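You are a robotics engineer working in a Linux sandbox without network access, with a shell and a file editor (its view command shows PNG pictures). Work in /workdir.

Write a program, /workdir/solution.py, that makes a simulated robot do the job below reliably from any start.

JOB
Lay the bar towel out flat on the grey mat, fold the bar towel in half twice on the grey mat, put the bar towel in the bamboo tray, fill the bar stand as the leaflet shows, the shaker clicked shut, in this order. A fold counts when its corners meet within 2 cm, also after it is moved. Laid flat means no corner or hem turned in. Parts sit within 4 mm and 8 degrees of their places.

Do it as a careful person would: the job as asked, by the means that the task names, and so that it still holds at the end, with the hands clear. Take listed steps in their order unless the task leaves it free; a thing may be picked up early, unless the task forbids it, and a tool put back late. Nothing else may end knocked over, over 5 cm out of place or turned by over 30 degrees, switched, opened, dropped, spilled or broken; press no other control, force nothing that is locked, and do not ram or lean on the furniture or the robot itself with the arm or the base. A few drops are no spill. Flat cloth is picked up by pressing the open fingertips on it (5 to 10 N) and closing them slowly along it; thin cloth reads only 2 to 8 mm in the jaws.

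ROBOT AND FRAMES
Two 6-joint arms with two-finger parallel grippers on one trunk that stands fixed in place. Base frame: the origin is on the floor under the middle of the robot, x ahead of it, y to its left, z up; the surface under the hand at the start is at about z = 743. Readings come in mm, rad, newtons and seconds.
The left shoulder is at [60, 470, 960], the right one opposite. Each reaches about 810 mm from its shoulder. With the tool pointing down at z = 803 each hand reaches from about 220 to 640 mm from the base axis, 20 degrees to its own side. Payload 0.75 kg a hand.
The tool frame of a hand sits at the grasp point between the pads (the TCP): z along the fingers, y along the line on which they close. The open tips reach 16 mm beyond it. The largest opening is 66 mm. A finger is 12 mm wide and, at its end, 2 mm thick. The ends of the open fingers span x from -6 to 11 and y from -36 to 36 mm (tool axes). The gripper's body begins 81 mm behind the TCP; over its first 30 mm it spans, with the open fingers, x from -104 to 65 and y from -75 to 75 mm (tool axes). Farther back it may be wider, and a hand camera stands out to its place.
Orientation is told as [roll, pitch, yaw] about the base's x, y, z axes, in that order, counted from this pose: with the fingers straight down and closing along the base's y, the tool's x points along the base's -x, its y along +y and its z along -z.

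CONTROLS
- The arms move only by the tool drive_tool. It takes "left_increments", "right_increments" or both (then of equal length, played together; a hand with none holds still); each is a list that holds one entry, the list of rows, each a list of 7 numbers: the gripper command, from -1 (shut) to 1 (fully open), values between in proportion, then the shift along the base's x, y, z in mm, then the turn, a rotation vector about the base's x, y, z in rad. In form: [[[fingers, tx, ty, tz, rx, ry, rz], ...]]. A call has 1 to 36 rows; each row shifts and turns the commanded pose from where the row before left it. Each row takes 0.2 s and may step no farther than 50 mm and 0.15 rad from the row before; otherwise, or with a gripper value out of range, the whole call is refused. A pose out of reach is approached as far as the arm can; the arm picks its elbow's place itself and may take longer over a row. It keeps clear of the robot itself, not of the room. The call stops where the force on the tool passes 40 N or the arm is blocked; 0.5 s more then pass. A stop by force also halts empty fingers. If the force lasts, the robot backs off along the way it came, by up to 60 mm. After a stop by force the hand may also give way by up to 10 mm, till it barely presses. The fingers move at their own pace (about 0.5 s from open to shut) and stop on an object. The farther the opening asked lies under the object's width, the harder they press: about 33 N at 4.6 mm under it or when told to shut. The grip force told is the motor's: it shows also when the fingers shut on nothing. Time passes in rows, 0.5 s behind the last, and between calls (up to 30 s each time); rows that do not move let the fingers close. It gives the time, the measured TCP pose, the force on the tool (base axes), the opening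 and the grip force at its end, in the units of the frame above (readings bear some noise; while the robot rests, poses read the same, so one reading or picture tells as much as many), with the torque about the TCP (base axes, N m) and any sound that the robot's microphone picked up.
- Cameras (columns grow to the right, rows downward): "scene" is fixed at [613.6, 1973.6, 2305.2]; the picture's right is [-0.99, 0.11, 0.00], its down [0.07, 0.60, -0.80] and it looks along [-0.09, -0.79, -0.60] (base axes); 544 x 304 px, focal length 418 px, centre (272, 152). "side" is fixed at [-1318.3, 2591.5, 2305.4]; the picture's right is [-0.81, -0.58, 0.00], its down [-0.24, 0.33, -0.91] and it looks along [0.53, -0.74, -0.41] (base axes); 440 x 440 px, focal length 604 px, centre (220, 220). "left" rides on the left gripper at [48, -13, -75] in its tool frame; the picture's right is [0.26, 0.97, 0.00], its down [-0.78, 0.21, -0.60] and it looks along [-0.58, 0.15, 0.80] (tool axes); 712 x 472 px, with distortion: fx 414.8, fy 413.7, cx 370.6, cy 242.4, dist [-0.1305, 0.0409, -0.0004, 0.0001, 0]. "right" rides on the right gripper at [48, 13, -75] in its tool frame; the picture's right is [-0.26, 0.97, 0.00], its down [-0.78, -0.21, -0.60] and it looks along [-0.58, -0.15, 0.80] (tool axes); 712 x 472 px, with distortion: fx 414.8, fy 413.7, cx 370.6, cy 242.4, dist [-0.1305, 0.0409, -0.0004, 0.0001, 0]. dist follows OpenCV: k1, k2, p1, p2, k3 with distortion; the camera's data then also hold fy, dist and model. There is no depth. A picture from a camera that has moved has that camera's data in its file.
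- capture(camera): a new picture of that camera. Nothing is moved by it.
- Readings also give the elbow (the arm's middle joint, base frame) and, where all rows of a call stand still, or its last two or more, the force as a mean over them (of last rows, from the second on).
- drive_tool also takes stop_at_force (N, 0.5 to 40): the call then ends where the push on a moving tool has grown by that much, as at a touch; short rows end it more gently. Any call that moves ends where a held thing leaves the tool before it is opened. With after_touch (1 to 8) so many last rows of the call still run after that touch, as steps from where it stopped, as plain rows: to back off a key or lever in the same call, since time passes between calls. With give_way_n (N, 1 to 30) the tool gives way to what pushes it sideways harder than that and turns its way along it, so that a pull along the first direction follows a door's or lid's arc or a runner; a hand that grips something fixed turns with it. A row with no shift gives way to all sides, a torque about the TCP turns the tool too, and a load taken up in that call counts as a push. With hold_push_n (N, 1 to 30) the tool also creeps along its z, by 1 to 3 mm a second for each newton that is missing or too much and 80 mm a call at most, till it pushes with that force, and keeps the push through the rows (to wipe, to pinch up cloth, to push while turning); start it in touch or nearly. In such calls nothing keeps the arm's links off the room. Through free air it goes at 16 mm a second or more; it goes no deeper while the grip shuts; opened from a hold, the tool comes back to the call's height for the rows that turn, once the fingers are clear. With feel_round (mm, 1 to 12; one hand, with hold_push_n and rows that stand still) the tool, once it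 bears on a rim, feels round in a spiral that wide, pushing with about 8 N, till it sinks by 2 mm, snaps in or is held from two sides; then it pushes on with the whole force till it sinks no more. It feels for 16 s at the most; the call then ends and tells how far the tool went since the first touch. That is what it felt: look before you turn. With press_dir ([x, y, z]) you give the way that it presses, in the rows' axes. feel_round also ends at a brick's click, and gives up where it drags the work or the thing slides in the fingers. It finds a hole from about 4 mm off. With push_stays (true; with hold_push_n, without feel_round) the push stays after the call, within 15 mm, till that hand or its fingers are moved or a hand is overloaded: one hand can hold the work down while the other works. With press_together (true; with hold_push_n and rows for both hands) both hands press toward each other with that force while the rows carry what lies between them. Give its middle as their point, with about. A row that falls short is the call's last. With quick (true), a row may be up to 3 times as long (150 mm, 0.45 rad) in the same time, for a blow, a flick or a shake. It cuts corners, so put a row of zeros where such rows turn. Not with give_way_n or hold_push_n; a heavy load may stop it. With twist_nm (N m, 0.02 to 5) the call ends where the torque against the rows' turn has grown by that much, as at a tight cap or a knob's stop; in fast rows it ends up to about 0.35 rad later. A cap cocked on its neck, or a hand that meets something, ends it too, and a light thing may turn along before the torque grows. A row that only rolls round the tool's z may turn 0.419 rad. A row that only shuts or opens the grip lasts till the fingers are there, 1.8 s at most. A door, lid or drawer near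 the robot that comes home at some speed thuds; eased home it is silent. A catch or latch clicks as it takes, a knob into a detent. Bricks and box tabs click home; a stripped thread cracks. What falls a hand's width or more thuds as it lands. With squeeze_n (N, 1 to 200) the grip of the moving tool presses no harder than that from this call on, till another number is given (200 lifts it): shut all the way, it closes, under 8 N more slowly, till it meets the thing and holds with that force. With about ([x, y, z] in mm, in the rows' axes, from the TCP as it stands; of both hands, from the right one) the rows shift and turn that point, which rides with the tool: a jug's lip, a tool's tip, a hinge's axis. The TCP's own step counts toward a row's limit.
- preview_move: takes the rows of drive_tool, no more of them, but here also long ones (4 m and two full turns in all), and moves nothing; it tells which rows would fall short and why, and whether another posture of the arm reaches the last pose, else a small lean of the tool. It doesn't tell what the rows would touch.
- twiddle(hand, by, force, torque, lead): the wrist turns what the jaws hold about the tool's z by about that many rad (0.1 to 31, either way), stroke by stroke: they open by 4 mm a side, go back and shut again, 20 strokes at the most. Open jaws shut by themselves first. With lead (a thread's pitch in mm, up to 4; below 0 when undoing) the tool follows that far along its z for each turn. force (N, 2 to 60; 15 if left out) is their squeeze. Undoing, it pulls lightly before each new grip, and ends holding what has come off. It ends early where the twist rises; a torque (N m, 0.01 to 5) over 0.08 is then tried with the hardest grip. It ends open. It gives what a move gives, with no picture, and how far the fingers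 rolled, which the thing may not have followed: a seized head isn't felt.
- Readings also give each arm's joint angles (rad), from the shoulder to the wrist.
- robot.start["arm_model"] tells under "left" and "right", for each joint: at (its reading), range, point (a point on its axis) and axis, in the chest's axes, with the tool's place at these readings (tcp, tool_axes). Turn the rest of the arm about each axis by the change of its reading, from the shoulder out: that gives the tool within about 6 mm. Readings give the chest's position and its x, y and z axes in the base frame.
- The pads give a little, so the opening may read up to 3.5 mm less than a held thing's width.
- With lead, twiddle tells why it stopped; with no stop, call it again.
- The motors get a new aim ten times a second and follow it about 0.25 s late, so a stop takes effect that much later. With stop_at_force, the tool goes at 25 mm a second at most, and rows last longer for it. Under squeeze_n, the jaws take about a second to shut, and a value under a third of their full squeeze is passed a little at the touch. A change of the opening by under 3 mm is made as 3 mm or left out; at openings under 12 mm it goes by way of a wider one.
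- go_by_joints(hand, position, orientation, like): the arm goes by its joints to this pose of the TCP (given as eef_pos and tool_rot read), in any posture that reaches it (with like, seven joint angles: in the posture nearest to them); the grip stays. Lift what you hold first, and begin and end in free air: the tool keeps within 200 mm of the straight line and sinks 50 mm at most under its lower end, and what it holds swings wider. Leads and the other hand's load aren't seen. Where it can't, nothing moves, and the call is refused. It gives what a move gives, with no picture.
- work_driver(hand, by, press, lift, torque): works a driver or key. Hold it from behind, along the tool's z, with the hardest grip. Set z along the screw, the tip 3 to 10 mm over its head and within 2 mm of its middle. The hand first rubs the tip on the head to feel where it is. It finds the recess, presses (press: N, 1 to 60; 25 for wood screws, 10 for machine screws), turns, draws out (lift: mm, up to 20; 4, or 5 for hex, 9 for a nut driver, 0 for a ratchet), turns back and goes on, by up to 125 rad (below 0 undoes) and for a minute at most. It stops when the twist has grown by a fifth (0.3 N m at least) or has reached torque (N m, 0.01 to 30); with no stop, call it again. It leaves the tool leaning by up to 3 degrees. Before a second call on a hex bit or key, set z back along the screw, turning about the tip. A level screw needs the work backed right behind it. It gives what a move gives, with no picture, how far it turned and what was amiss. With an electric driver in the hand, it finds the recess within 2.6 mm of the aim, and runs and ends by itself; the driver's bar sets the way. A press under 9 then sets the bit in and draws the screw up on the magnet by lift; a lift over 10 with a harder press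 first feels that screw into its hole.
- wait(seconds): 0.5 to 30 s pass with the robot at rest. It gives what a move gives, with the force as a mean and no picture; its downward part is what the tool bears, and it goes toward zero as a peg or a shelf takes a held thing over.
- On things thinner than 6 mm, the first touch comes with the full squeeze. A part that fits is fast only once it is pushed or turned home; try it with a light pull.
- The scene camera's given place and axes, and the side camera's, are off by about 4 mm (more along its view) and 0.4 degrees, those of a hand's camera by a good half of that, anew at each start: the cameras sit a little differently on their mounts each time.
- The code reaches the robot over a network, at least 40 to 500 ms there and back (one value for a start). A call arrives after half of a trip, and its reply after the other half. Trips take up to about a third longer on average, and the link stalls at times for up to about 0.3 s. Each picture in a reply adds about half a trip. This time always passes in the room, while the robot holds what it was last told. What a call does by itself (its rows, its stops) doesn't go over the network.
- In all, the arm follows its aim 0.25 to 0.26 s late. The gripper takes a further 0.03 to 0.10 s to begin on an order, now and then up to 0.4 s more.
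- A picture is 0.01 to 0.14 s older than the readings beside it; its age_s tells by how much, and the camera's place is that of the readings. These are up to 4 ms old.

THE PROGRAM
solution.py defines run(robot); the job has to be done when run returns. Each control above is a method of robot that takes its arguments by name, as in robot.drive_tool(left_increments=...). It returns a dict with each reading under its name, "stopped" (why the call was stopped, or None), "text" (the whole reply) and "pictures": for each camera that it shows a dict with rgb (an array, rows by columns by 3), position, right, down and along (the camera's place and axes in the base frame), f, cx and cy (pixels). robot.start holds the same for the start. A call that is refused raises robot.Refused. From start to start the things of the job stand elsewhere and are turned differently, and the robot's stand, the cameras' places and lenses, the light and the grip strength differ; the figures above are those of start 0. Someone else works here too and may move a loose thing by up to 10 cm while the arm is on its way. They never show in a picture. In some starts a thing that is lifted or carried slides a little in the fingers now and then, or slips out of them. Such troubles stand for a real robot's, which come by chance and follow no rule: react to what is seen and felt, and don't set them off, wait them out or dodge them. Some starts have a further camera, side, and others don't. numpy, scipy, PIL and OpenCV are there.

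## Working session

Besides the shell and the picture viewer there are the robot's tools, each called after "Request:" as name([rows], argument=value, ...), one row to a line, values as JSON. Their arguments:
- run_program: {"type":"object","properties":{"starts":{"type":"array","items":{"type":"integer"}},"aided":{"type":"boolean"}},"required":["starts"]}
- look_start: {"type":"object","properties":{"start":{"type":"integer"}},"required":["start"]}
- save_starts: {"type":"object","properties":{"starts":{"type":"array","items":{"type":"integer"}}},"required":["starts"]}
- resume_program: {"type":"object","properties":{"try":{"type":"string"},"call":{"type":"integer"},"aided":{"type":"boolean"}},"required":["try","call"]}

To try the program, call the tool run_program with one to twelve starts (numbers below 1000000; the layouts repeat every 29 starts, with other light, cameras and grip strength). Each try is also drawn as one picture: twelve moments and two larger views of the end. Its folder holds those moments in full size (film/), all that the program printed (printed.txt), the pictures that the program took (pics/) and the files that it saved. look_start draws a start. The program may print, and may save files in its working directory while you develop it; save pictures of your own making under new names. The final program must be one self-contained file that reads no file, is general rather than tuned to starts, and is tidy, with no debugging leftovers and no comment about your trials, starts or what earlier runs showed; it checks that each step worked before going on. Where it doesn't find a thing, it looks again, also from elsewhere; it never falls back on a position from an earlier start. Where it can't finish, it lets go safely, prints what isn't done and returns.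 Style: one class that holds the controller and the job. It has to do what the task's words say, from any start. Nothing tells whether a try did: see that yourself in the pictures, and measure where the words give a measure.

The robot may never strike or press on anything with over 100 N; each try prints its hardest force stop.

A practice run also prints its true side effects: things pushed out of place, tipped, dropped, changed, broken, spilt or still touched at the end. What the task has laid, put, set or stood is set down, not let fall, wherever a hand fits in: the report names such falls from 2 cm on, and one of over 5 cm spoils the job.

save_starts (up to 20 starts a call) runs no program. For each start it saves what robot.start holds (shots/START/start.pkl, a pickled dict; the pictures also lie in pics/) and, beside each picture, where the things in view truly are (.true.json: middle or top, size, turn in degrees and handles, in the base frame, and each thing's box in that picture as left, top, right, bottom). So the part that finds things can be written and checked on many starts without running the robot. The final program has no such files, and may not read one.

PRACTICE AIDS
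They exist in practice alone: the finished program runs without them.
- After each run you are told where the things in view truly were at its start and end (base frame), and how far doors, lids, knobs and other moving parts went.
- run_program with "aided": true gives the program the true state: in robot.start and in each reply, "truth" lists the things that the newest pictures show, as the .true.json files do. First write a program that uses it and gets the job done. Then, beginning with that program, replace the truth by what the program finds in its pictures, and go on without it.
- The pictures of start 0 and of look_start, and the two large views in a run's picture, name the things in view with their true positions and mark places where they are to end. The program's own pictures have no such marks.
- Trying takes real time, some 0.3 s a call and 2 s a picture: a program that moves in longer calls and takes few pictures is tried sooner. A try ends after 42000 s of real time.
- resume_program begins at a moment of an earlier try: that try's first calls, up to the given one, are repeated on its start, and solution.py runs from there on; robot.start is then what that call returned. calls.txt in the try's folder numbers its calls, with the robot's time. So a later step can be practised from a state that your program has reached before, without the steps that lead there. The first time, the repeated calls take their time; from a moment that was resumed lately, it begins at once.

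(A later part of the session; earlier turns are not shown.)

```bash
cd /workdir && wc -l src/*.py && cat src/00_head.py src/05_funcs.py src/10_arm.py
```

```text
   71 src/00_head.py
  232 src/05_funcs.py
  243 src/10_arm.py
  179 src/20_calib.py
  119 src/30_cloth_vision.py
  292 src/40_towel.py
  213 src/50_bar_vision.py
  259 src/60_bar.py
    4 src/90_main.py
 1612 total
"""Fold the bar towel into its tray, then fill the bar stand as the leaflet shows.

Lengths are in mm and angles in rad. A pose is a pair (position, rotation matrix) in the base frame.
"""
import cv2
import numpy as np
from scipy import ndimage
from scipy.optimize import least_squares
from scipy.spatial.transform import Rotation

HANDS = ("left", "right")
SIDE = {"left": 1, "right": -1}
OTHER = {"left": "right", "right": "left"}
UP = np.array([0.0, 0.0, 1.0])
FINGERS_DOWN = np.diag([-1.0, 1.0, -1.0])

JOINTS = [0, 1, 3, 4, 5, 6]
# How far each joint trails its command: by friction, and for each N m of load by more friction and by yielding.
JOINT_PLAY = np.array([2.7, 7.0, 2.0, 2.6, 4.2, 2.4]) * 1e-3
LOAD_PLAY = 1.8e-3
JOINT_GIVE = np.array([8.0, 4.5, 5.5, 12.0, 12.0, 0.0]) * 1e-3
# Expected size of an arm's errors: joint zeros, bending per N m of its own weight, shift of its foot.
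ARM_ERROR = np.r_[np.radians([1, 1, 1, 3, 3, 3]), np.radians([0.01, 0.1, 0.2, 0.3, 0.6, 0.3]), 6, 3, 2]

FULL_OPENING = 66.0
TIP = np.array([3.5, 0.0, 15.7])
PAD = np.array([3.0, 0.0, 8.0])
# Straight edges of a finger in the tool frame; y counts outward from the pad.
FINGER_EDGES = np.array([[[7.0, 0.0, 15.65], [0.0, 0.0, 15.69]],
                         [[-2.91, 0.32, 12.0], [-12.57, 2.97, -15.0]],
                         [[8.78, 3.97, 12.0], [13.31, 13.18, -10.0]]])

TABLE_Z = 740.0
MAT_Z = 743.0
MAT_HALF = np.array([170.0, 220.0])
CLOTH_Z = MAT_Z + 1
TRAY_Z = 746.0
TRAY_RIM_Z = 762.0
TRAY_HALF = np.array([101.5, 126.5])
CHART_ORIGIN = np.array([160.0, -720.0, 0.0])
CHART_SIZE = (720, 1400)

TOWEL_HALF = np.array([136.0, 188.0])
PINCH_DEPTH = 32.0
FLAT_CORNER = 0.4
HEM_INSET = 13.0
STUB = 10.0
CLOTH_GAP = 0.25
PLEAT = 52.0
BITE = 38.0
EDGE_ROLL = 0.35

# Outlines of the round bar parts: pairs of height and radius, from the foot up.
PROFILES = {name: np.array(profile, float) for name, profile in {
    "tin": [(0, 24.5), (75, 27.6), (100, 27.7)],
    "dome": [(0, 26.5), (7.9, 26.5), (8, 28.8), (18, 28.8), (26, 26), (32, 20), (36, 12.6), (48.5, 12)],
    "cap": [(0, 16.8), (20, 16.8), (23, 14.8)],
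    "jigger": [(0, 17.5), (35, 9), (39, 9), (74, 17.2)],
    "bottle": [(0, 14), (3, 15.4), (55, 15.5), (67, 7.5), (72.9, 7.5), (73, 9.3), (90, 9.3)],
    "muddler": [(0, 12.5), (30, 13), (72, 8), (84, 8), (107, 11), (114, 11), (123, 8.6), (125, 5)]}.items()}
# The stand's holes: distance along it from its middle, and radius.
HOLES = {"tin": (-74.7, 27.1), "jigger": (-8.2, 19.6), "bottle": (43.9, 17.2), "muddler": (89.3, 14.6)}
STAND_HALF = np.array([110.0, 40.0])
STAND_Z = 770.0
OVER_BAR_Z = 940.0
GOOD_FIT = 0.5
TOUCH_FORCE = 6.0
LABEL_DEGREES = 125
# For each part, in the leaflet's order: the height at which it is gripped, and how deep it sinks into its seat.
GRIPS = {"tin": (94, 22), "dome": (45, 8), "cap": (15, 13.5), "jigger": (69, 22), "bottle": (81, 22), "muddler": (111, 22)}
SITS_ON = {"dome": "tin", "cap": "dome"}


class Trouble(Exception):
    """A step of the job cannot be carried out."""


def norm(v):
    return np.linalg.norm(v, axis=-1)


def unit(v):
    v = np.asarray(v, float)
    return v / np.maximum(np.linalg.norm(v, axis=-1, keepdims=True), 1e-12)


def turn(vector):
    return Rotation.from_rotvec(vector).as_matrix()


def turn_vector(matrix):
    return Rotation.from_matrix(matrix).as_rotvec()


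def wrap(angle):
    return (angle + np.pi) % (2 * np.pi) - np.pi


def bearing(v):
    return np.arctan2(v[1], v[0])


def compass(angle):
    return np.stack([np.cos(angle), np.sin(angle), np.zeros_like(angle)], axis=-1)


def at_height(point, z):
    return np.array([point[0], point[1], z], float)


def attitude(heading, lean=0.0, spin=0.0):
    """Tool rotation with the fingers swung by lean from straight down toward heading, then spun about them."""
    return turn(heading * UP) @ turn([0.0, -lean, 0.0]) @ FINGERS_DOWN @ turn(-spin * UP)


def increments(poses):
    """Rows of shift and turn that lead through poses."""
    return np.array([np.r_[b[0] - a[0], turn_vector(b[1] @ a[1].T)] for a, b in zip(poses, poses[1:])])


def sample(image, pixels):
    """Interpolated values of a one-channel image at (column, row) places of any shape."""
    return ndimage.map_coordinates(image, [pixels[..., 1], pixels[..., 0]], order=1, mode="nearest")


def soften(residuals, scale):
    """Residuals under a Cauchy loss, so that outliers weigh little in a least-squares fit."""
    return np.sign(residuals) * scale * np.sqrt(np.log1p((residuals / scale) ** 2))


def lens_rays(view, pixels):
    """Rays through pixels, in the camera's axes."""
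    pixels = np.asarray(pixels, float).reshape(-1, 1, 2)
    if not len(pixels):
        return np.zeros((0, 3))
    matrix = np.array([[view["f"], 0, view["cx"]], [0, view["fy"], view["cy"]], [0, 0, 1]])
    flat = cv2.undistortPointsIter(pixels, matrix, np.asarray(view["dist"]), None, None, (3, 20, 1e-6))
    return np.c_[flat.reshape(-1, 2), np.ones(len(pixels))]


def rays(view, pixels):
    return unit(lens_rays(view, pixels) @ view["axes"].T)


def on_level(view, pixels, z):
    """Where the rays through pixels meet the level plane at height z."""
    ray = rays(view, pixels)
    return view["eye"] + ray * ((z - view["eye"][2]) / np.minimum(ray[:, 2], -1e-3))[:, None]


def project(view, points):
    """Pixels of points; those behind the camera or far beside its view land well outside the picture."""
    local = (np.asarray(points, float) - view["eye"]) @ view["axes"]
    flat = np.clip(local[..., :2] / np.maximum(local[..., 2:], 1e-3), -3, 3)
    x, y = flat[..., 0], flat[..., 1]
    k1, k2, p1, p2, k3 = view["dist"]
    r2 = x * x + y * y
    radial = 1 + r2 * (k1 + r2 * (k2 + r2 * k3))
    u = x * radial + 2 * p1 * x * y + p2 * (r2 + 2 * x * x)
    v = y * radial + p1 * (r2 + 2 * y * y) + 2 * p2 * x * y
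    return np.stack([view["f"] * u + view["cx"], view["fy"] * v + view["cy"]], axis=-1)


def in_picture(view, pixels, margin=4):
    size = np.array(view["rgb"].shape[1::-1])
    return ((pixels >= margin) & (pixels < size - margin)).all(axis=-1)


def meet(origins, directions):
    """The point nearest to several rays, and its largest distance from them."""
    across = np.eye(3) - np.einsum("ni,nj->nij", directions, directions)
    point = np.linalg.lstsq(across.sum(0), np.einsum("nij,nj->i", across, origins), rcond=None)[0]
    return point, norm(np.einsum("nij,nj->ni", across, point - np.asarray(origins))).max()


def disc(radius):
    return cv2.getStructuringElement(cv2.MORPH_ELLIPSE, (2 * radius + 1, 2 * radius + 1))


def grow(mask, radius):
    """Dilate a mask, or erode it for a negative radius."""
    change = cv2.dilate if radius > 0 else cv2.erode
    return change(mask.astype(np.uint8), disc(abs(radius))) > 0


def magenta(rgb):
    """How far a colour lies from green: high for the towel, near zero for greys, low for wood, lowest for gold."""
    image = np.log(cv2.GaussianBlur(rgb.astype(np.float32), (0, 0), 0.8) + 15)
< truncated lines 241-299 >
..., 50)
    inside = depth_in(profile, eye + lengths[..., None] * way[:, None]) > 0.3
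    return (inside & (behind | (lengths < norm(points - eye)[:, None]))).any(1)


def ring(height, radius):
    """Points about 4 mm apart on a level circle, and its tangents there."""
    angles = np.linspace(0, 2 * np.pi, int(1.6 * radius), endpoint=False)
    return radius * compass(angles) + height * UP, compass(angles + np.pi / 2)


def silhouette(profile, eye):
    """Points and tangents of a round part's outline and top rim as seen from an eye, in the part's axes."""
    pieces = [ring(*vertex) for vertex in profile[::-1]]
    for (z0, r0), (z1, r1) in zip(profile, profile[1:]):
        cosine = (r0 + (r1 - r0) / (z1 - z0) * (eye[2] - z0)) / norm(eye[:2])
        for way in (1, -1) if abs(cosine) < 1 else ():
            out = compass(bearing(eye) + way * np.arccos(cosine))
            line = np.linspace(r0 * out + z0 * UP, r1 * out + z1 * UP, int((z1 - z0) / 5) + 2)
            pieces.append((line, np.tile(unit(line[1] - line[0]), (len(line), 1))))
    points, tangents = map(np.concatenate, zip(*pieces))
    keep = ~hidden_by(profile, eye, points, True) | (points[:, 2] == min(profile[-1, 0], eye[2]))
    return points[keep], tangents[keep]


def hand_shape(opening):
    """Points on the fingers and on the front faces of the gripper's body and cameras, in the tool frame."""
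    points = []
    for z in np.linspace(-81, 16, 15):
        low, high, thick = (np.interp(z, [-55, -12, 16], ends) for ends in ([-30, -12, -2], [30, 14, 9], [22, 13, 3]))
        points += [(x, side * (opening / 2 + y), z) for x in np.linspace(low, high, 5) for y in (1.6 - z / 10, thick)
                   for side in (1, -1)]
    for low, high, half, z in ((-28, 28, 75, -81), (35, 68, 35, -72), (-110, -40, 25, -100)):
        points += [(x, y, z) for x in np.linspace(low, high, 6) for y in np.linspace(-half, half, half // 6 + 1)]
    return np.array(points)


def placed(pose, points):
    return pose[0] + points @ pose[1].T


def raised(pose, height):
    return pose[0] + height * UP, pose[1]


def lowest_tip(lean):
    """The point in the tool frame with which leaning fingers touch a level surface."""
    return TIP + [min(5.0, 25 * lean), 0, 0]


def grip_pose(name, foot, heading, lean):
    rotation = attitude(heading, lean)
    return foot + GRIPS[name][0] * UP - rotation @ PAD, rotation


def grip_width(name):
    return 2 * np.interp(GRIPS[name][0] + 3, *PROFILES[name].T)


class Bartender:
    """Controls the two arms and does the job."""

    def __init__(self, robot):
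        self.robot = robot
        self.now = robot.start
        self.arm = {hand: self.read_arm(robot.start, hand) for hand in HANDS}
        self.error = {hand: np.zeros(len(ARM_ERROR)) for hand in HANDS}
        self.slack = {hand: np.zeros(6) for hand in HANDS}
        self.opening = {hand: FULL_OPENING for hand in HANDS}
        self.mount = {hand: self.read_mount(robot.start, hand) for hand in HANDS}
        self.finger_shadow = {}
        self.mat = None
        self.mat_yaw = 0.0
        self.dice = np.random.default_rng(0)
        self.inset = {}
        self.parts = {}
        self.stand = None
        self.seated = []
        self.held = None
        self.clicks = 0
        #INIT

    # ------------------------------------------------------------------ kinematics

    @staticmethod
    def read_arm(start, hand):
        model = start["arm_model"][hand]
        chest = np.array(start["chest position"])
        return {"at": np.array(model["at"])[JOINTS], "range": np.array(model["range"])[JOINTS],
                "points": np.array(model["point"])[JOINTS] + chest, "axes": unit(np.array(model["axis"])[JOINTS]),
                "tcp": np.array(model["tcp"]) + chest,
                "tool": Rotation.from_matrix(np.array(model["tool_axes"]).T).as_matrix()}

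    @staticmethod
    def read_pose(reply, hand):
        rotation = Rotation.from_euler("xyz", reply[hand + "_tool_rot"]).as_matrix() @ FINGERS_DOWN
        return np.array(reply[hand + "_eef_pos"], float), rotation

    def read_mount(self, start, hand):
        picture = start["pictures"][hand]
        position, rotation = self.read_pose(start, hand)
        axes = Rotation.from_matrix(np.c_[picture["right"], picture["down"], picture["along"]]).as_matrix()
        return rotation.T @ (picture["position"] - position), rotation.T @ axes

    def chain(self, hand, joints):
        """The arm as its motors tell it: TCP, tool rotation, and a point and the axis of each joint."""
        arm = self.arm[hand]
        steps = turn(arm["axes"] * (joints - arm["at"])[:, None])
        rotation, shift = np.eye(3), np.zeros(3)
        points, axes = np.empty((6, 3)), np.empty((6, 3))
        for i, step in enumerate(steps):
            points[i] = rotation @ arm["points"][i] + shift
            axes[i] = rotation @ arm["axes"][i]
            rotation = rotation @ step
            shift = points[i] - rotation @ arm["points"][i]
        return rotation @ arm["tcp"] + shift, rotation @ arm["tool"], points, axes

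    def weight_torque(self, hand, joints):
        _, rotation, points, axes = self.chain(hand, joints)
        centres = np.array([points[1:3].mean(0), points[[2, 4]].mean(0), points[4] + rotation @ [10, 0, 80]])
        borne = np.array([0.8, 0.7, 0.8]) * (np.arange(6)[:, None] <= [1, 2, 5])
        lever = borne @ centres - borne.sum(1)[:, None] * points
        return 9.81e-3 * (lever[:, 0] * axes[:, 1] - lever[:, 1] * axes[:, 0])

    def invert(self, hand, pose, joints):
        """Refine joint angles at which the chain nearly takes a pose."""
        for _ in range(2):
            position, rotation, points, axes = self.chain(hand, joints)
            miss = np.r_[(pose[0] - position) / 300, turn_vector(pose[1] @ rotation.T)]
            jacobian = np.c_[np.cross(axes, position - points) / 300, axes]
            joints = joints + np.linalg.solve(jacobian @ jacobian.T + 2e-3 * np.eye(6), jacobian @ miss)
        return joints

    def joints(self, hand):
        return self.invert(hand, self.read_pose(self.now, hand), np.array(self.now[hand + "_joint angles"])[JOINTS])

    def true_pose(self, hand, joints, error=None, torque=None):
        error = self.error[hand] if error is None else error
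        torque = self.weight_torque(hand, joints) if torque is None else torque
        position, rotation, _, _ = self.chain(hand, joints + error[:6] + error[6:12] * torque)
        return position + error[12:], rotation

    def pose(self, hand):
        return self.true_pose(hand, self.joints(hand))

    def tip(self, hand):
        position, rotation = self.pose(hand)
        return position + rotation @ TIP

    def shoulder(self, hand):
        return self.arm[hand]["points"][1]

    def outward(self, hand, point):
        """Heading from a hand's shoulder to a point."""
        return bearing(np.asarray(point)[:2] - self.shoulder(hand)[:2])

    def posture(self, hand, pose, near=None):
        """Closed-form joint angles with the elbow up, and the forearm rolled least or nearest to given angles."""
        arm = self.arm[hand]
        shoulder, elbow, wrist = arm["points"][[1, 2, 4]]
        upper, lower = norm(elbow - shoulder), norm(wrist - elbow)

        def arm_angles(span):
            length = norm(span)
            lift = np.arccos((upper ** 2 + length ** 2 - lower ** 2) / (2 * upper * length))
            bend = np.arccos((length ** 2 - upper ** 2 - lower ** 2) / (2 * upper * lower))
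            return np.array([arm["axes"][0, 2] * bearing(span), np.arccos(span[2] / length) - lift, bend])

        span = pose[0] - norm(arm["tcp"] - wrist) * pose[1][:, 2] - shoulder
        if not 130 < norm(span) < upper + lower - 7:
            return None
        joints = np.r_[arm["at"][:3] + arm_angles(span) - arm_angles(wrist - shoulder), 0, 0, 0]
        _, rotation, _, axes = self.chain(hand, joints)
        frame = np.c_[axes[3], axes[4], np.cross(axes[3], axes[4])]
        m = frame.T @ pose[1] @ rotation.T @ frame
        roll, pitch, spin = np.arctan2(m[1, 0], -m[2, 0]), np.arccos(min(m[0, 0], 1)), np.arctan2(m[0, 1], m[0, 2])
        if abs(wrap(roll - (0 if near is None else near[3]))) > np.pi / 2:
            roll, pitch, spin = wrap(roll + np.pi), -pitch, wrap(spin + np.pi)
        joints[3:] = roll, pitch, spin * np.sign(axes[3] @ axes[5])
        return joints

    def reach(self, hand, pose, near=None):
        """Joint readings at which the hand truly takes a pose, or None if it cannot with ease."""
        error = self.error[hand]
        joints = self.posture(hand, (pose[0] - error[12:], pose[1]), near)
        low, high = (self.arm[hand]["range"] + [0.1, -0.1]).T
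        if joints is None or (joints < low).any() or (joints > high).any():
            return None
        exact = self.invert(hand, (pose[0] - error[12:], pose[1]), joints)
        return exact - error[:6] - error[6:12] * self.weight_torque(hand, exact)

    def aloft(self, hand, point, rotation=None):
        """A pose at a point in the air, tipped outward no more than it takes to get there."""
        point = np.asarray(point, float)
        outward = self.outward(hand, point)
        for tilt in np.arange(0.0, 1.3, 0.05):
            tipped = turn(tilt * compass(outward - np.pi / 2)) @ (attitude(outward) if rotation is None else rotation)
            if self.reach(hand, (point + 8 * unit(point - self.shoulder(hand)), tipped)) is not None:
                break
        return point, tipped

    # ------------------------------------------------------------------ motion

    def gap(self, hand):
        return self.now[hand + "_finger_gap"]

    def force(self, hand):
        return np.array(self.now.get(hand + "_mean force", self.now[hand + "_contact_force"]))

    def drive(self, steps, openings=None, **options):
        """Send rows of (shift, turn) for one or both hands. Tells why they were stopped, if they were."""
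        rows, before = {}, {hand: self.joints(hand) for hand in steps}
        for hand, step in steps.items():
            wanted = np.broadcast_to((openings or {}).get(hand, self.opening[hand]), len(step))
            rows[hand] = np.c_[np.clip(wanted / FULL_OPENING * 2 - 1, -1, 1), step]
            self.opening[hand] = float(wanted[-1])
        for first in range(0, max(map(len, rows.values())), 36):
            batch = {hand + "_increments": [row[first:first + 36].tolist()] for hand, row in rows.items()}
            self.now = self.robot.drive_tool(**batch, **options)
            self.clicks += any(sound in str(self.now.get("heard")) for sound in ("snap", "click"))
            if self.now["stopped"]:
                break
        for hand, joints in before.items():
            moved = self.joints(hand) - joints
            self.slack[hand] = np.where(np.abs(moved) > 0.008, np.sign(moved), self.slack[hand])
        return self.now["stopped"]

    def aim_of(self, hand, joints, slack):
        """The commanded pose that holds the joints there, against their friction and the arm's weight."""
        torque = self.weight_torque(hand, joints)
        return self.chain(hand, joints + slack * (JOINT_PLAY + LOAD_PLAY * np.abs(torque)) - JOINT_GIVE * torque)[:2]

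    def follow(self, tracks, **options):
        """Lead the joints through equally long lists of angles, taking up their play on the way."""
        steps, slack = {}, dict(self.slack)
        for hand, track in tracks.items():
            last = self.joints(hand)
            aims = [self.aim_of(hand, last, slack[hand])]
            for joints in track:
                slack[hand] = np.clip(slack[hand] + (joints - last) * 4 / JOINT_PLAY, -1, 1)
                aims.append(self.aim_of(hand, joints, slack[hand]))
                last = joints
            steps[hand] = increments(aims)
        sizes = [np.maximum(norm(step[:, :3]) / 49, norm(step[:, 3:]) / 0.147) for step in steps.values()]
        pieces = np.max(sizes, axis=0).astype(int) + 1
        stopped = self.drive({hand: np.repeat(step / pieces[:, None], pieces, axis=0) for hand, step in steps.items()},
                             **options)
        self.slack = slack
        return stopped

    def glide(self, paths, step=35.0, **options):
        """Move hands in straight lines through equally long lists of poses, by about step each row."""
        last = {hand: self.pose(hand) for hand in paths}
        tracks = {hand: [self.joints(hand)] for hand in paths}
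        for poses in zip(*paths.values()):
            legs = {hand: (pose[0] - last[hand][0], turn_vector(pose[1] @ last[hand][1].T))
                    for hand, pose in zip(paths, poses)}
            count = int(max(max(norm(shift) / step, norm(spin) / max(0.13, step / 330)) for shift, spin in legs.values())) + 1
            for hand, (shift, spin) in legs.items():
                for part in np.arange(1, count + 1) / count:
                    pose = last[hand][0] + part * shift, turn(part * spin) @ last[hand][1]
                    joints = self.reach(hand, pose, tracks[hand][-1])
                    if joints is None:
                        raise Trouble(f"the {hand} hand cannot reach {np.round(pose[0])}")
                    tracks[hand].append(joints)
            last = dict(zip(paths, poses))
        return self.follow({hand: track[1:] for hand, track in tracks.items()}, **options)

    def swing(self, goals, **options):
        """Move hands through free air by evenly turning their joints."""
        ends, count = {}, 1
        for hand, pose in goals.items():
            ends[hand] = self.reach(hand, pose)
            if ends[hand] is None:
                raise Trouble(f"the {hand} hand cannot reach {np.round(pose[0])}")
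            count = max(count, int(np.abs(ends[hand] - self.joints(hand)).max() / 0.14) + 1,
                        int(norm(pose[0] - self.pose(hand)[0]) / 40) + 1)
        return self.follow({hand: np.linspace(self.joints(hand), end, count + 1)[1:] for hand, end in ends.items()},
                           **options)

    def settle(self, goals, within=1.5, tries=3):
        """Correct what the soft joints left undone."""
        for _ in range(tries):
            off = {hand: [pose] for hand, pose in goals.items() if norm(self.pose(hand)[0] - pose[0]) > within}
            if not off:
                return
            self.glide(off)

    def shift(self, hands, offset, **options):
        poses = {hand: self.pose(hand) for hand in hands}
        return self.glide({hand: [(pose[0] + offset, pose[1])] for hand, pose in poses.items()}, **options)

    def set_fingers(self, hands, opening, rows):
        for _ in range(2):
            ramps = {hand: np.linspace(self.gap(hand), opening, rows + 1)[1:] for hand in hands}
            if not self.drive({hand: np.zeros((rows, 6)) for hand in hands}, ramps):
                return

    def pause(self, seconds):
        self.now = self.robot.wait(seconds=seconds)
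```

```bash
cd /workdir && cat src/20_calib.py src/30_cloth_vision.py
```

```text
    # ------------------------------------------------------------------ cameras and calibration

    def look(self, hand):
        """A picture from a hand's camera, with the camera's corrected place."""
        view = dict(self.robot.capture(camera=hand)["pictures"][hand])
        view.update(hand=hand, joints=self.joints(hand), gap=self.gap(hand))
        view["torque"] = self.weight_torque(hand, view["joints"])
        return self.place_view(view)

    def place_view(self, view, error=None):
        position, rotation = view["tool"] = self.true_pose(view["hand"], view["joints"], error, view["torque"])
        eye, axes = self.mount[view["hand"]]
        view.update(eye=position + rotation @ eye, axes=rotation @ axes)
        return view

    def viewing_pose(self, hand, target, rotation, distance, row=-0.15):
        """The pose in which a camera has the target before it; row shifts the target down the picture."""
        eye, axes = self.mount[hand]
        return target - rotation @ (eye + axes @ unit([0.0, row, 1.0]) * distance), rotation

    @staticmethod
    def crests(strength, normals, where):
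        """Sub-pixel places and normals of the pixels at which strength peaks across its normal."""
        rows, columns = np.nonzero(where)
        pixels, normal, middle = np.c_[columns, rows].astype(float), normals[where], strength[where]
        before, after = sample(strength, pixels - normal), sample(strength, pixels + normal)
        peak = (middle > before) & (middle >= after)
        pixels += normal * (0.5 * (before - after) / (before + after - 2 * middle - 1e-6))[:, None]
        return pixels[peak], normal[peak]

    def mat_marks(self, view):
        """Pixels and normals of the mat's border (normal toward the wood) and of its white cross."""
        image = cv2.GaussianBlur(view["rgb"].astype(np.float32), (0, 0), 1.2)
        light = image.mean(2)
        orange = image[..., 0] - image[..., 2]
        warmth = orange / (3 * light + 15)
        grey = ((warmth < 0.075) & (light > 90) & (image[..., 1] > 0.93 * light)).astype(np.float32)

        slope = np.dstack([cv2.Sobel(orange, -1, 1, 0), cv2.Sobel(orange, -1, 0, 1)]) / 8
        border, out = self.crests(norm(slope), unit(slope), norm(slope) > 5)
        keep = ((sample(grey, border - 4 * out) > 0.9) & (sample(grey, border - 9 * out) > 0.9)
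                & (sample(warmth, border + 4 * out) > 0.1) & (sample(light, border + 4 * out) > 65))
        border, out = border[keep], out[keep]

        xx, yy, xy = (cv2.Sobel(light, -1, *order) / 4 for order in ((2, 0), (0, 2), (1, 1)))
        ridge = np.hypot((xx - yy) / 2, xy) - (xx + yy) / 2
        cross, over = self.crests(ridge, compass(0.5 * np.arctan2(-2 * xy, yy - xx))[..., :2], (ridge > 1) & (grey > 0))
        keep = np.ones(len(cross), bool)
        for step in (7, 11):
            beside = np.array([cross - step * over, cross + step * over])
            shade = sample(light, beside)
            keep &= (sample(light, cross) > shade.max(0) + 5) & (np.ptp(shade, axis=0) < 10)
            keep &= sample(grey, beside).min(0) > 0.9
        pixels, normals = np.r_[border, cross[keep]], np.r_[out, over[keep]]
        inside = np.flatnonzero(in_picture(view, pixels, 7))[::5]
        return pixels[inside], normals[inside], inside < len(border)

    def mat_lines(self, view):
        """For each mark: its ray, the mat axis across its line, the line's offset, and its place on the table."""
        if "marks" not in view:
            view["marks"] = self.mat_marks(view)
        pixels, normals, is_border = view["marks"]
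        places = on_level(view, pixels, MAT_Z)
        along = unit(on_level(view, pixels + normals[:, ::-1] * [-1, 1], MAT_Z) - places)
        across = np.cross(UP, along) @ turn(self.mat_yaw * UP)
        axis = np.abs(across).argmax(1)
        facing = across[np.arange(len(axis)), axis]
        keep = (np.abs(facing) > 0.95) & (rays(view, pixels)[:, 2] < -0.2)
        offset = is_border * np.sign(facing) * MAT_HALF[axis]
        return lens_rays(view, pixels)[keep], axis[keep], offset[keep], places[keep]

    def find_mat(self, views):
        """A rough middle of the mat: the place that most marks agree on."""
        _, axis, offset, places = map(np.concatenate, zip(*map(self.mat_lines, views)))
        middle = []
        for i, span in enumerate(((300, 560), (-200, 200))):
            votes = (places[:, i] - offset)[axis == i]
            choices = np.arange(*span, 5.0)
            support = np.exp(-((votes - choices[:, None]) / 25) ** 2).sum(1)
            if support.max() < 30:
                return None
            middle.append(choices[support.argmax()])
        return at_height(middle, MAT_Z)

    def fit_mount(self, hand, views):
        """Find how a camera sits on its hand from the outline of the open fingers."""
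        bright = np.percentile([view["rgb"].max(2) for view in views], 70, axis=0).astype(np.float32)
        self.finger_shadow[hand] = grow(bright < 0.6 * np.percentile(bright, 80), 3)
        bright = cv2.GaussianBlur(bright, (0, 0), 1)
        half = views[0]["gap"] / 2
        edges = np.concatenate([(FINGER_EDGES + [0, half, 0]) * [1, side, 1] for side in (-1, 1)])
        cores = np.repeat([[3, -half, 8], [3, half, 8]], len(FINGER_EDGES), axis=0)
        points = np.linspace(edges[:, 0], edges[:, 1], 12, axis=1)
        eye, axes = self.mount[hand]

        def camera(change):
            return dict(views[0], eye=eye + 3.0 * change[:3], axes=turn(0.004 * change[3:]) @ axes)

        change = np.zeros(6)
        for width, scale in ((40, 10.0), (20, 3.0), (5, 1.0)):
            pixels = project(camera(change), points)
            out = unit(pixels[:, -1] - pixels[:, 0])[:, ::-1] * [-1, 1]
            out *= np.sign(((pixels[:, 0] - project(camera(change), cores)) * out).sum(1))[:, None]
            steps = np.arange(-width, width, 0.25)
            profile = sample(bright, pixels[:, :, None] + steps[:, None] * out[:, None, None])
            found = pixels + steps[(profile[..., 6:] - profile[..., :-6]).argmax(2) + 3][..., None] * out[:, None]
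            change = least_squares(lambda c: np.r_[soften(
                ((project(camera(c), points) - found) * out[:, None]).sum(2).ravel(), scale), c], change).x
        self.mount[hand] = camera(change)["eye"], camera(change)["axes"]

    def fit_arms(self, views):
        """Find the arms' errors and the mat's place from pictures of the mat. Tells the share of marks that fit."""
        size = len(ARM_ERROR)

        def adopt(values):
            self.error = {hand: values[i * size:(i + 1) * size] * ARM_ERROR for i, hand in enumerate(HANDS)}
            self.mat, self.mat_yaw = at_height(values[-3:-1] * 100, MAT_Z), values[-1] * 0.05
            for view in views:
                self.place_view(view)

        def misses(values):
            adopt(values)
            frame, result = turn(self.mat_yaw * UP), []
            for view, (ray, axis, offset) in zip(views, marks):
                eye, ray = (view["eye"] - self.mat) @ frame, ray @ view["axes"].T @ frame
                aside = offset - eye[axis]
                result.append(view["f"] * (ray[np.arange(len(axis)), axis] * eye[2] + ray[:, 2] * aside)
                              / np.hypot(aside, eye[2]))
            return np.concatenate(result)

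        values = np.r_[self.error["left"] / ARM_ERROR, self.error["right"] / ARM_ERROR, self.mat[:2] / 100,
                       self.mat_yaw / 0.05]
        for gate, scale in ((70, 15.0), (20, 3.0), (6, 1.5)):
            marks = []
            for view in views:
                ray, axis, offset, places = self.mat_lines(view)
                local = ((places - self.mat) @ turn(self.mat_yaw * UP))[:, :2]
                near = (np.abs(local[np.arange(len(axis)), axis] - offset) < gate) & (np.abs(local) < MAT_HALF + gate).all(1)
                marks.append((ray[near], axis[near], offset[near]))
            values = least_squares(lambda v: np.r_[0.15 * soften(misses(v), scale), v[:-3], v[-1]], values,
                                   max_nfev=12).x
        fits = np.abs(misses(values)) < 2
        return fits.sum() / max(len(fits), 50 * len(views))

    def resting_pose(self, hand):
        return np.array([330.0, SIDE[hand] * 330.0, 1010.0]), attitude(-SIDE[hand] * 0.7, 0.1)

    def calibrate(self):
        """Look at the mat from many sides to learn where the hands truly are."""
        for y, lean in ((170, -0.1), (260, 0.2), (130, -0.3)):
            self.swing({hand: (np.array([340.0, SIDE[hand] * y, 1010.0]), attitude(-SIDE[hand] * 0.9, lean))
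                        for hand in HANDS})
            self.mat = self.find_mat([self.look(hand) for hand in HANDS])
            if self.mat is not None:
                break
        else:
            raise Trouble("the grey mat is not to be seen")
        # Hand places from the mat's middle (ahead, outward, up), the view's heading beside it, and the lean.
        stations = ((-140, 250, 200, 0.0, 0.0), (-130, 430, 220, 0.0, 0.1), (0, 400, 200, 0.1, 0.0),
                    (110, 400, 220, 0.0, 0.0), (100, 270, 200, -0.2, 0.0), (0, 270, 290, 0.2, -0.2),
                    (20, 130, 200, -0.6, 0.0), (-40, 150, 190, 0.0, 0.5), (-120, 100, 260, 0.4, -0.1),
                    (-150, 20, 170, 0.3, 0.1), (-60, 50, 90, 0.0, 0.3), (-110, 150, 260, -0.2, 0.4))
        views = []
        for rise in (0, 30):
            for hand in HANDS:
                self.swing({OTHER[hand]: self.resting_pose(OTHER[hand])})
                for x, y, z, aside, lean in stations:
                    position = self.mat + [x, SIDE[hand] * y, z + rise]
                    heading = bearing(self.mat - position) + SIDE[hand] * aside
                    poses = [(position, attitude(heading, lean + more)) for more in (0, 0.2, 0.4)]
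                    poses = [pose for pose in poses if self.reach(hand, pose) is not None]
                    if poses:
                        self.swing({hand: poses[0]})
                        views.append(self.look(hand))
                self.fit_mount(hand, [view for view in views if view["hand"] == hand])
            if self.fit_arms(views) > 0.7:
                return
        raise Trouble("the arms could not be calibrated on the mat")

    # ------------------------------------------------------------------ seeing the towel

    def look_at(self, hand, target, heading, distance=450.0):
        """A picture of a place, as steeply from above as the arm allows, between its open fingers."""
        for lean in np.arange(-0.1, 0.95, 0.1):
            pose = self.viewing_pose(hand, target, attitude(heading, lean), distance)
            if self.reach(hand, pose) is not None:
                break
        self.opening[hand] = FULL_OPENING
        self.swing({hand: pose})
        return self.look(hand)

    def see_towel(self, view):
        """Add to a view what it shows of the towel on the table: its patch of the chart and its outline's corners."""
        seen = view["seen"] = chart(view, ~self.finger_shadow[view["hand"]], CLOTH_Z) > 0.99
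        view["tint"] = np.minimum(chart(view, magenta(view["rgb"]), CLOTH_Z), 0.5)
        least = np.interp(chart(view, view["rgb"][..., 1], CLOTH_Z), [140, 210], [0.33, 0.2])
        purple = grow(grow((view["tint"] > least) & seen, -1), 1)
        towel = view["towel"] = ndimage.binary_fill_holes(largest_patch(grow(grow(purple, 9), -9)))
        view.update(middle=None, corners=[])
        if towel.sum() > 1500:
            view["middle"] = chart_points(np.argwhere(towel), CLOTH_Z).mean(0)
            view["outline"] = outline(towel, CLOTH_Z)
            view["free"] = on_chart(grow(seen, -4), view["outline"]) > 0.5
            view["corners"] = list(self.outline_corners(view))
        return view

    @staticmethod
    def outline_corners(view):
        """The towel's own corners, lying flat, score over 0.45: square, straight, with a stripe along one side."""
        points = view["outline"]
        ahead, behind = np.roll(points, -22, 0) - points, np.roll(points, 22, 0) - points
        angles = (bearing(behind.T) - bearing(ahead.T)) % (2 * np.pi)
        sharpest = (angles < 2.4) & (angles == ndimage.minimum_filter1d(angles, 31, mode="wrap"))
        for i in np.flatnonzero(sharpest & ndimage.minimum_filter1d(view["free"], 41, mode="wrap")):
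            lines = [fit_line(points[(i + way * np.arange(5, 35)) % len(points)]) for way in (1, -1)]
            middles, sides, scatter = map(np.array, zip(*lines))
            point = meet(middles, sides)[0]
            point = point if norm(point - points[i]) < 6 else points[i]
            steps = np.arange(4.0, 45.0)[:, None]
            patch = on_chart(view["tint"], point + steps[:, None] * sides[0] + steps * sides[1])
            profiles = np.array([patch.mean(0), patch.mean(1)])
            long = profiles.var(1).argmax()
            stripe = steps[ndimage.uniform_filter1d(profiles[long], 9).argmin(), 0]
            flaws = abs(sides[0] @ sides[1]) + scatter.max() / 4 + min(abs(stripe - 15.5) / 12, 1) ** 2 / 2
            yield {"point": point, "inward": turn(angles[i] / 2 * UP) @ unit(ahead[i]), "long": sides[long],
                   "short": sides[1 - long], "score": profiles[long].var() / (patch.var() + 1e-3) - flaws}

    @staticmethod
    def stripe_direction(view, around, radius):
        """The way that the towel's stripes mostly run near a point."""
        cells = np.argwhere(grow(view["towel"], -5))
        cells = tuple(cells[norm(chart_points(cells, around[2]) - around) < radius].T)
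        slope = [ndimage.gaussian_filter(view["tint"], 2, order)[cells] for order in ((1, 0), (0, 1))]
        return compass(np.angle(((slope[0] + 1j * slope[1]) ** 2).sum()) / 2 + np.pi / 2)

    def find_towel(self):
        """A view that has the towel in its middle, wherever on the table it lies."""
        for hand, (x, y), heading in (("right", (160, -360), 0.1), ("right", (0, -60), 1.3), ("left", (0, 60), -1.3),
                                      ("right", (-40, -400), -0.3), ("right", (220, -100), 0.7),
                                      ("right", (200, -560), -0.3), ("left", (0, 300), 0.0)):
            view = self.see_towel(self.look_at(hand, self.mat + [x, y, 0], heading))
            if view["middle"] is not None:
                if view["middle"][1] < self.mat[1] - 250:
                    heading = self.outward(hand, view["middle"])
                view = self.see_towel(self.look_at(hand, view["middle"], heading))
            if view["middle"] is not None:
                return view
        raise Trouble("the towel is not to be seen")

    def survey_mat(self):
        """Look at the mat from both sides. Tells the views and the points that the towel covers in both."""
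        goals = {}
        for hand in HANDS:
            for back in range(0, 160, 8):
                goals[hand] = self.mat + [-75, SIDE[hand] * (320 + back), 370 - back / 3], attitude(-SIDE[hand] * np.pi / 2)
                if self.reach(hand, goals[hand]) is not None:
                    break
        self.opening = dict.fromkeys(HANDS, FULL_OPENING)
        self.swing(goals)
        views = {hand: self.see_towel(self.look(hand)) for hand in HANDS}
        left, right = views.values()
        covered = (left["towel"] | ~left["seen"]) & (right["towel"] | ~right["seen"]) & (left["towel"] | right["towel"])
        self.tw()  #DBG
        if covered.sum() < 3000:
            raise Trouble("the towel is not on the mat")
        return views, chart_points(np.argwhere(covered), CLOTH_Z)

    def see_tray(self, view):
        """The best match in a view for the tray's rim, a thin bright line on wood: its strength, middle and yaw."""
        light = cv2.GaussianBlur(np.log(chart(view, view["rgb"][..., 1], TRAY_RIM_Z) + 15), (0, 0), 1.2)
        wood = (view["rgb"][..., 0] > 1.2 * view["rgb"][..., 2]) & ~self.finger_shadow[view["hand"]]
        layers = np.dstack([light, chart(view, wood, TRAY_RIM_Z)])[::2, ::2]
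        half = np.round((TRAY_HALF + 3) / 2).astype(int)
        matches = []
        for degrees in np.arange(-90, 90, 1.5):
            warp = cv2.getRotationMatrix2D((175, 125), -degrees, 1) + [[0, 0, 25], [0, 0, 75]]
            light, wood = np.moveaxis(cv2.warpAffine(layers, warp, (400, 400)), 2, 0)
            sides = []
            for axis in (0, 1):
                ridge = light - np.maximum(np.roll(light, 3, axis), np.roll(light, -3, axis))
                line = ndimage.uniform_filter1d(np.clip(ridge / 0.1, 0, 1) * wood, 2 * half[1 - axis] - 12, 1 - axis)
                sides += [np.roll(line, way * half[axis], axis) for way in (1, -1)]
            match = np.sort(sides, axis=0)[:3].mean(0)
            row, column = np.unravel_index(match.argmax(), match.shape)
            cell = 2 * cv2.invertAffineTransform(warp) @ [column, row, 1]
            matches.append((match.max(), chart_points(cell[None, ::-1], TRAY_Z)[0], np.radians(degrees)))
        return max(matches, key=lambda match: match[0])

    def find_tray(self):
        """A view of the tray, its middle, and the heading across its long sides."""
        for x, y, heading in ((-60, -400, -0.5), (-60, -400, 0.6), (60, -420, 0.0), (-40, -520, -0.3), (0, -280, 0.6)):
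            view = self.look_at("right", self.mat + [x, y, 0], heading, 480)
            strength, middle, yaw = self.see_tray(view)
            self.say('tray', strength, middle, yaw)  #DBG
            if strength > 0.3:
                return view, middle, yaw
        raise Trouble("the bamboo tray is not to be seen")
```

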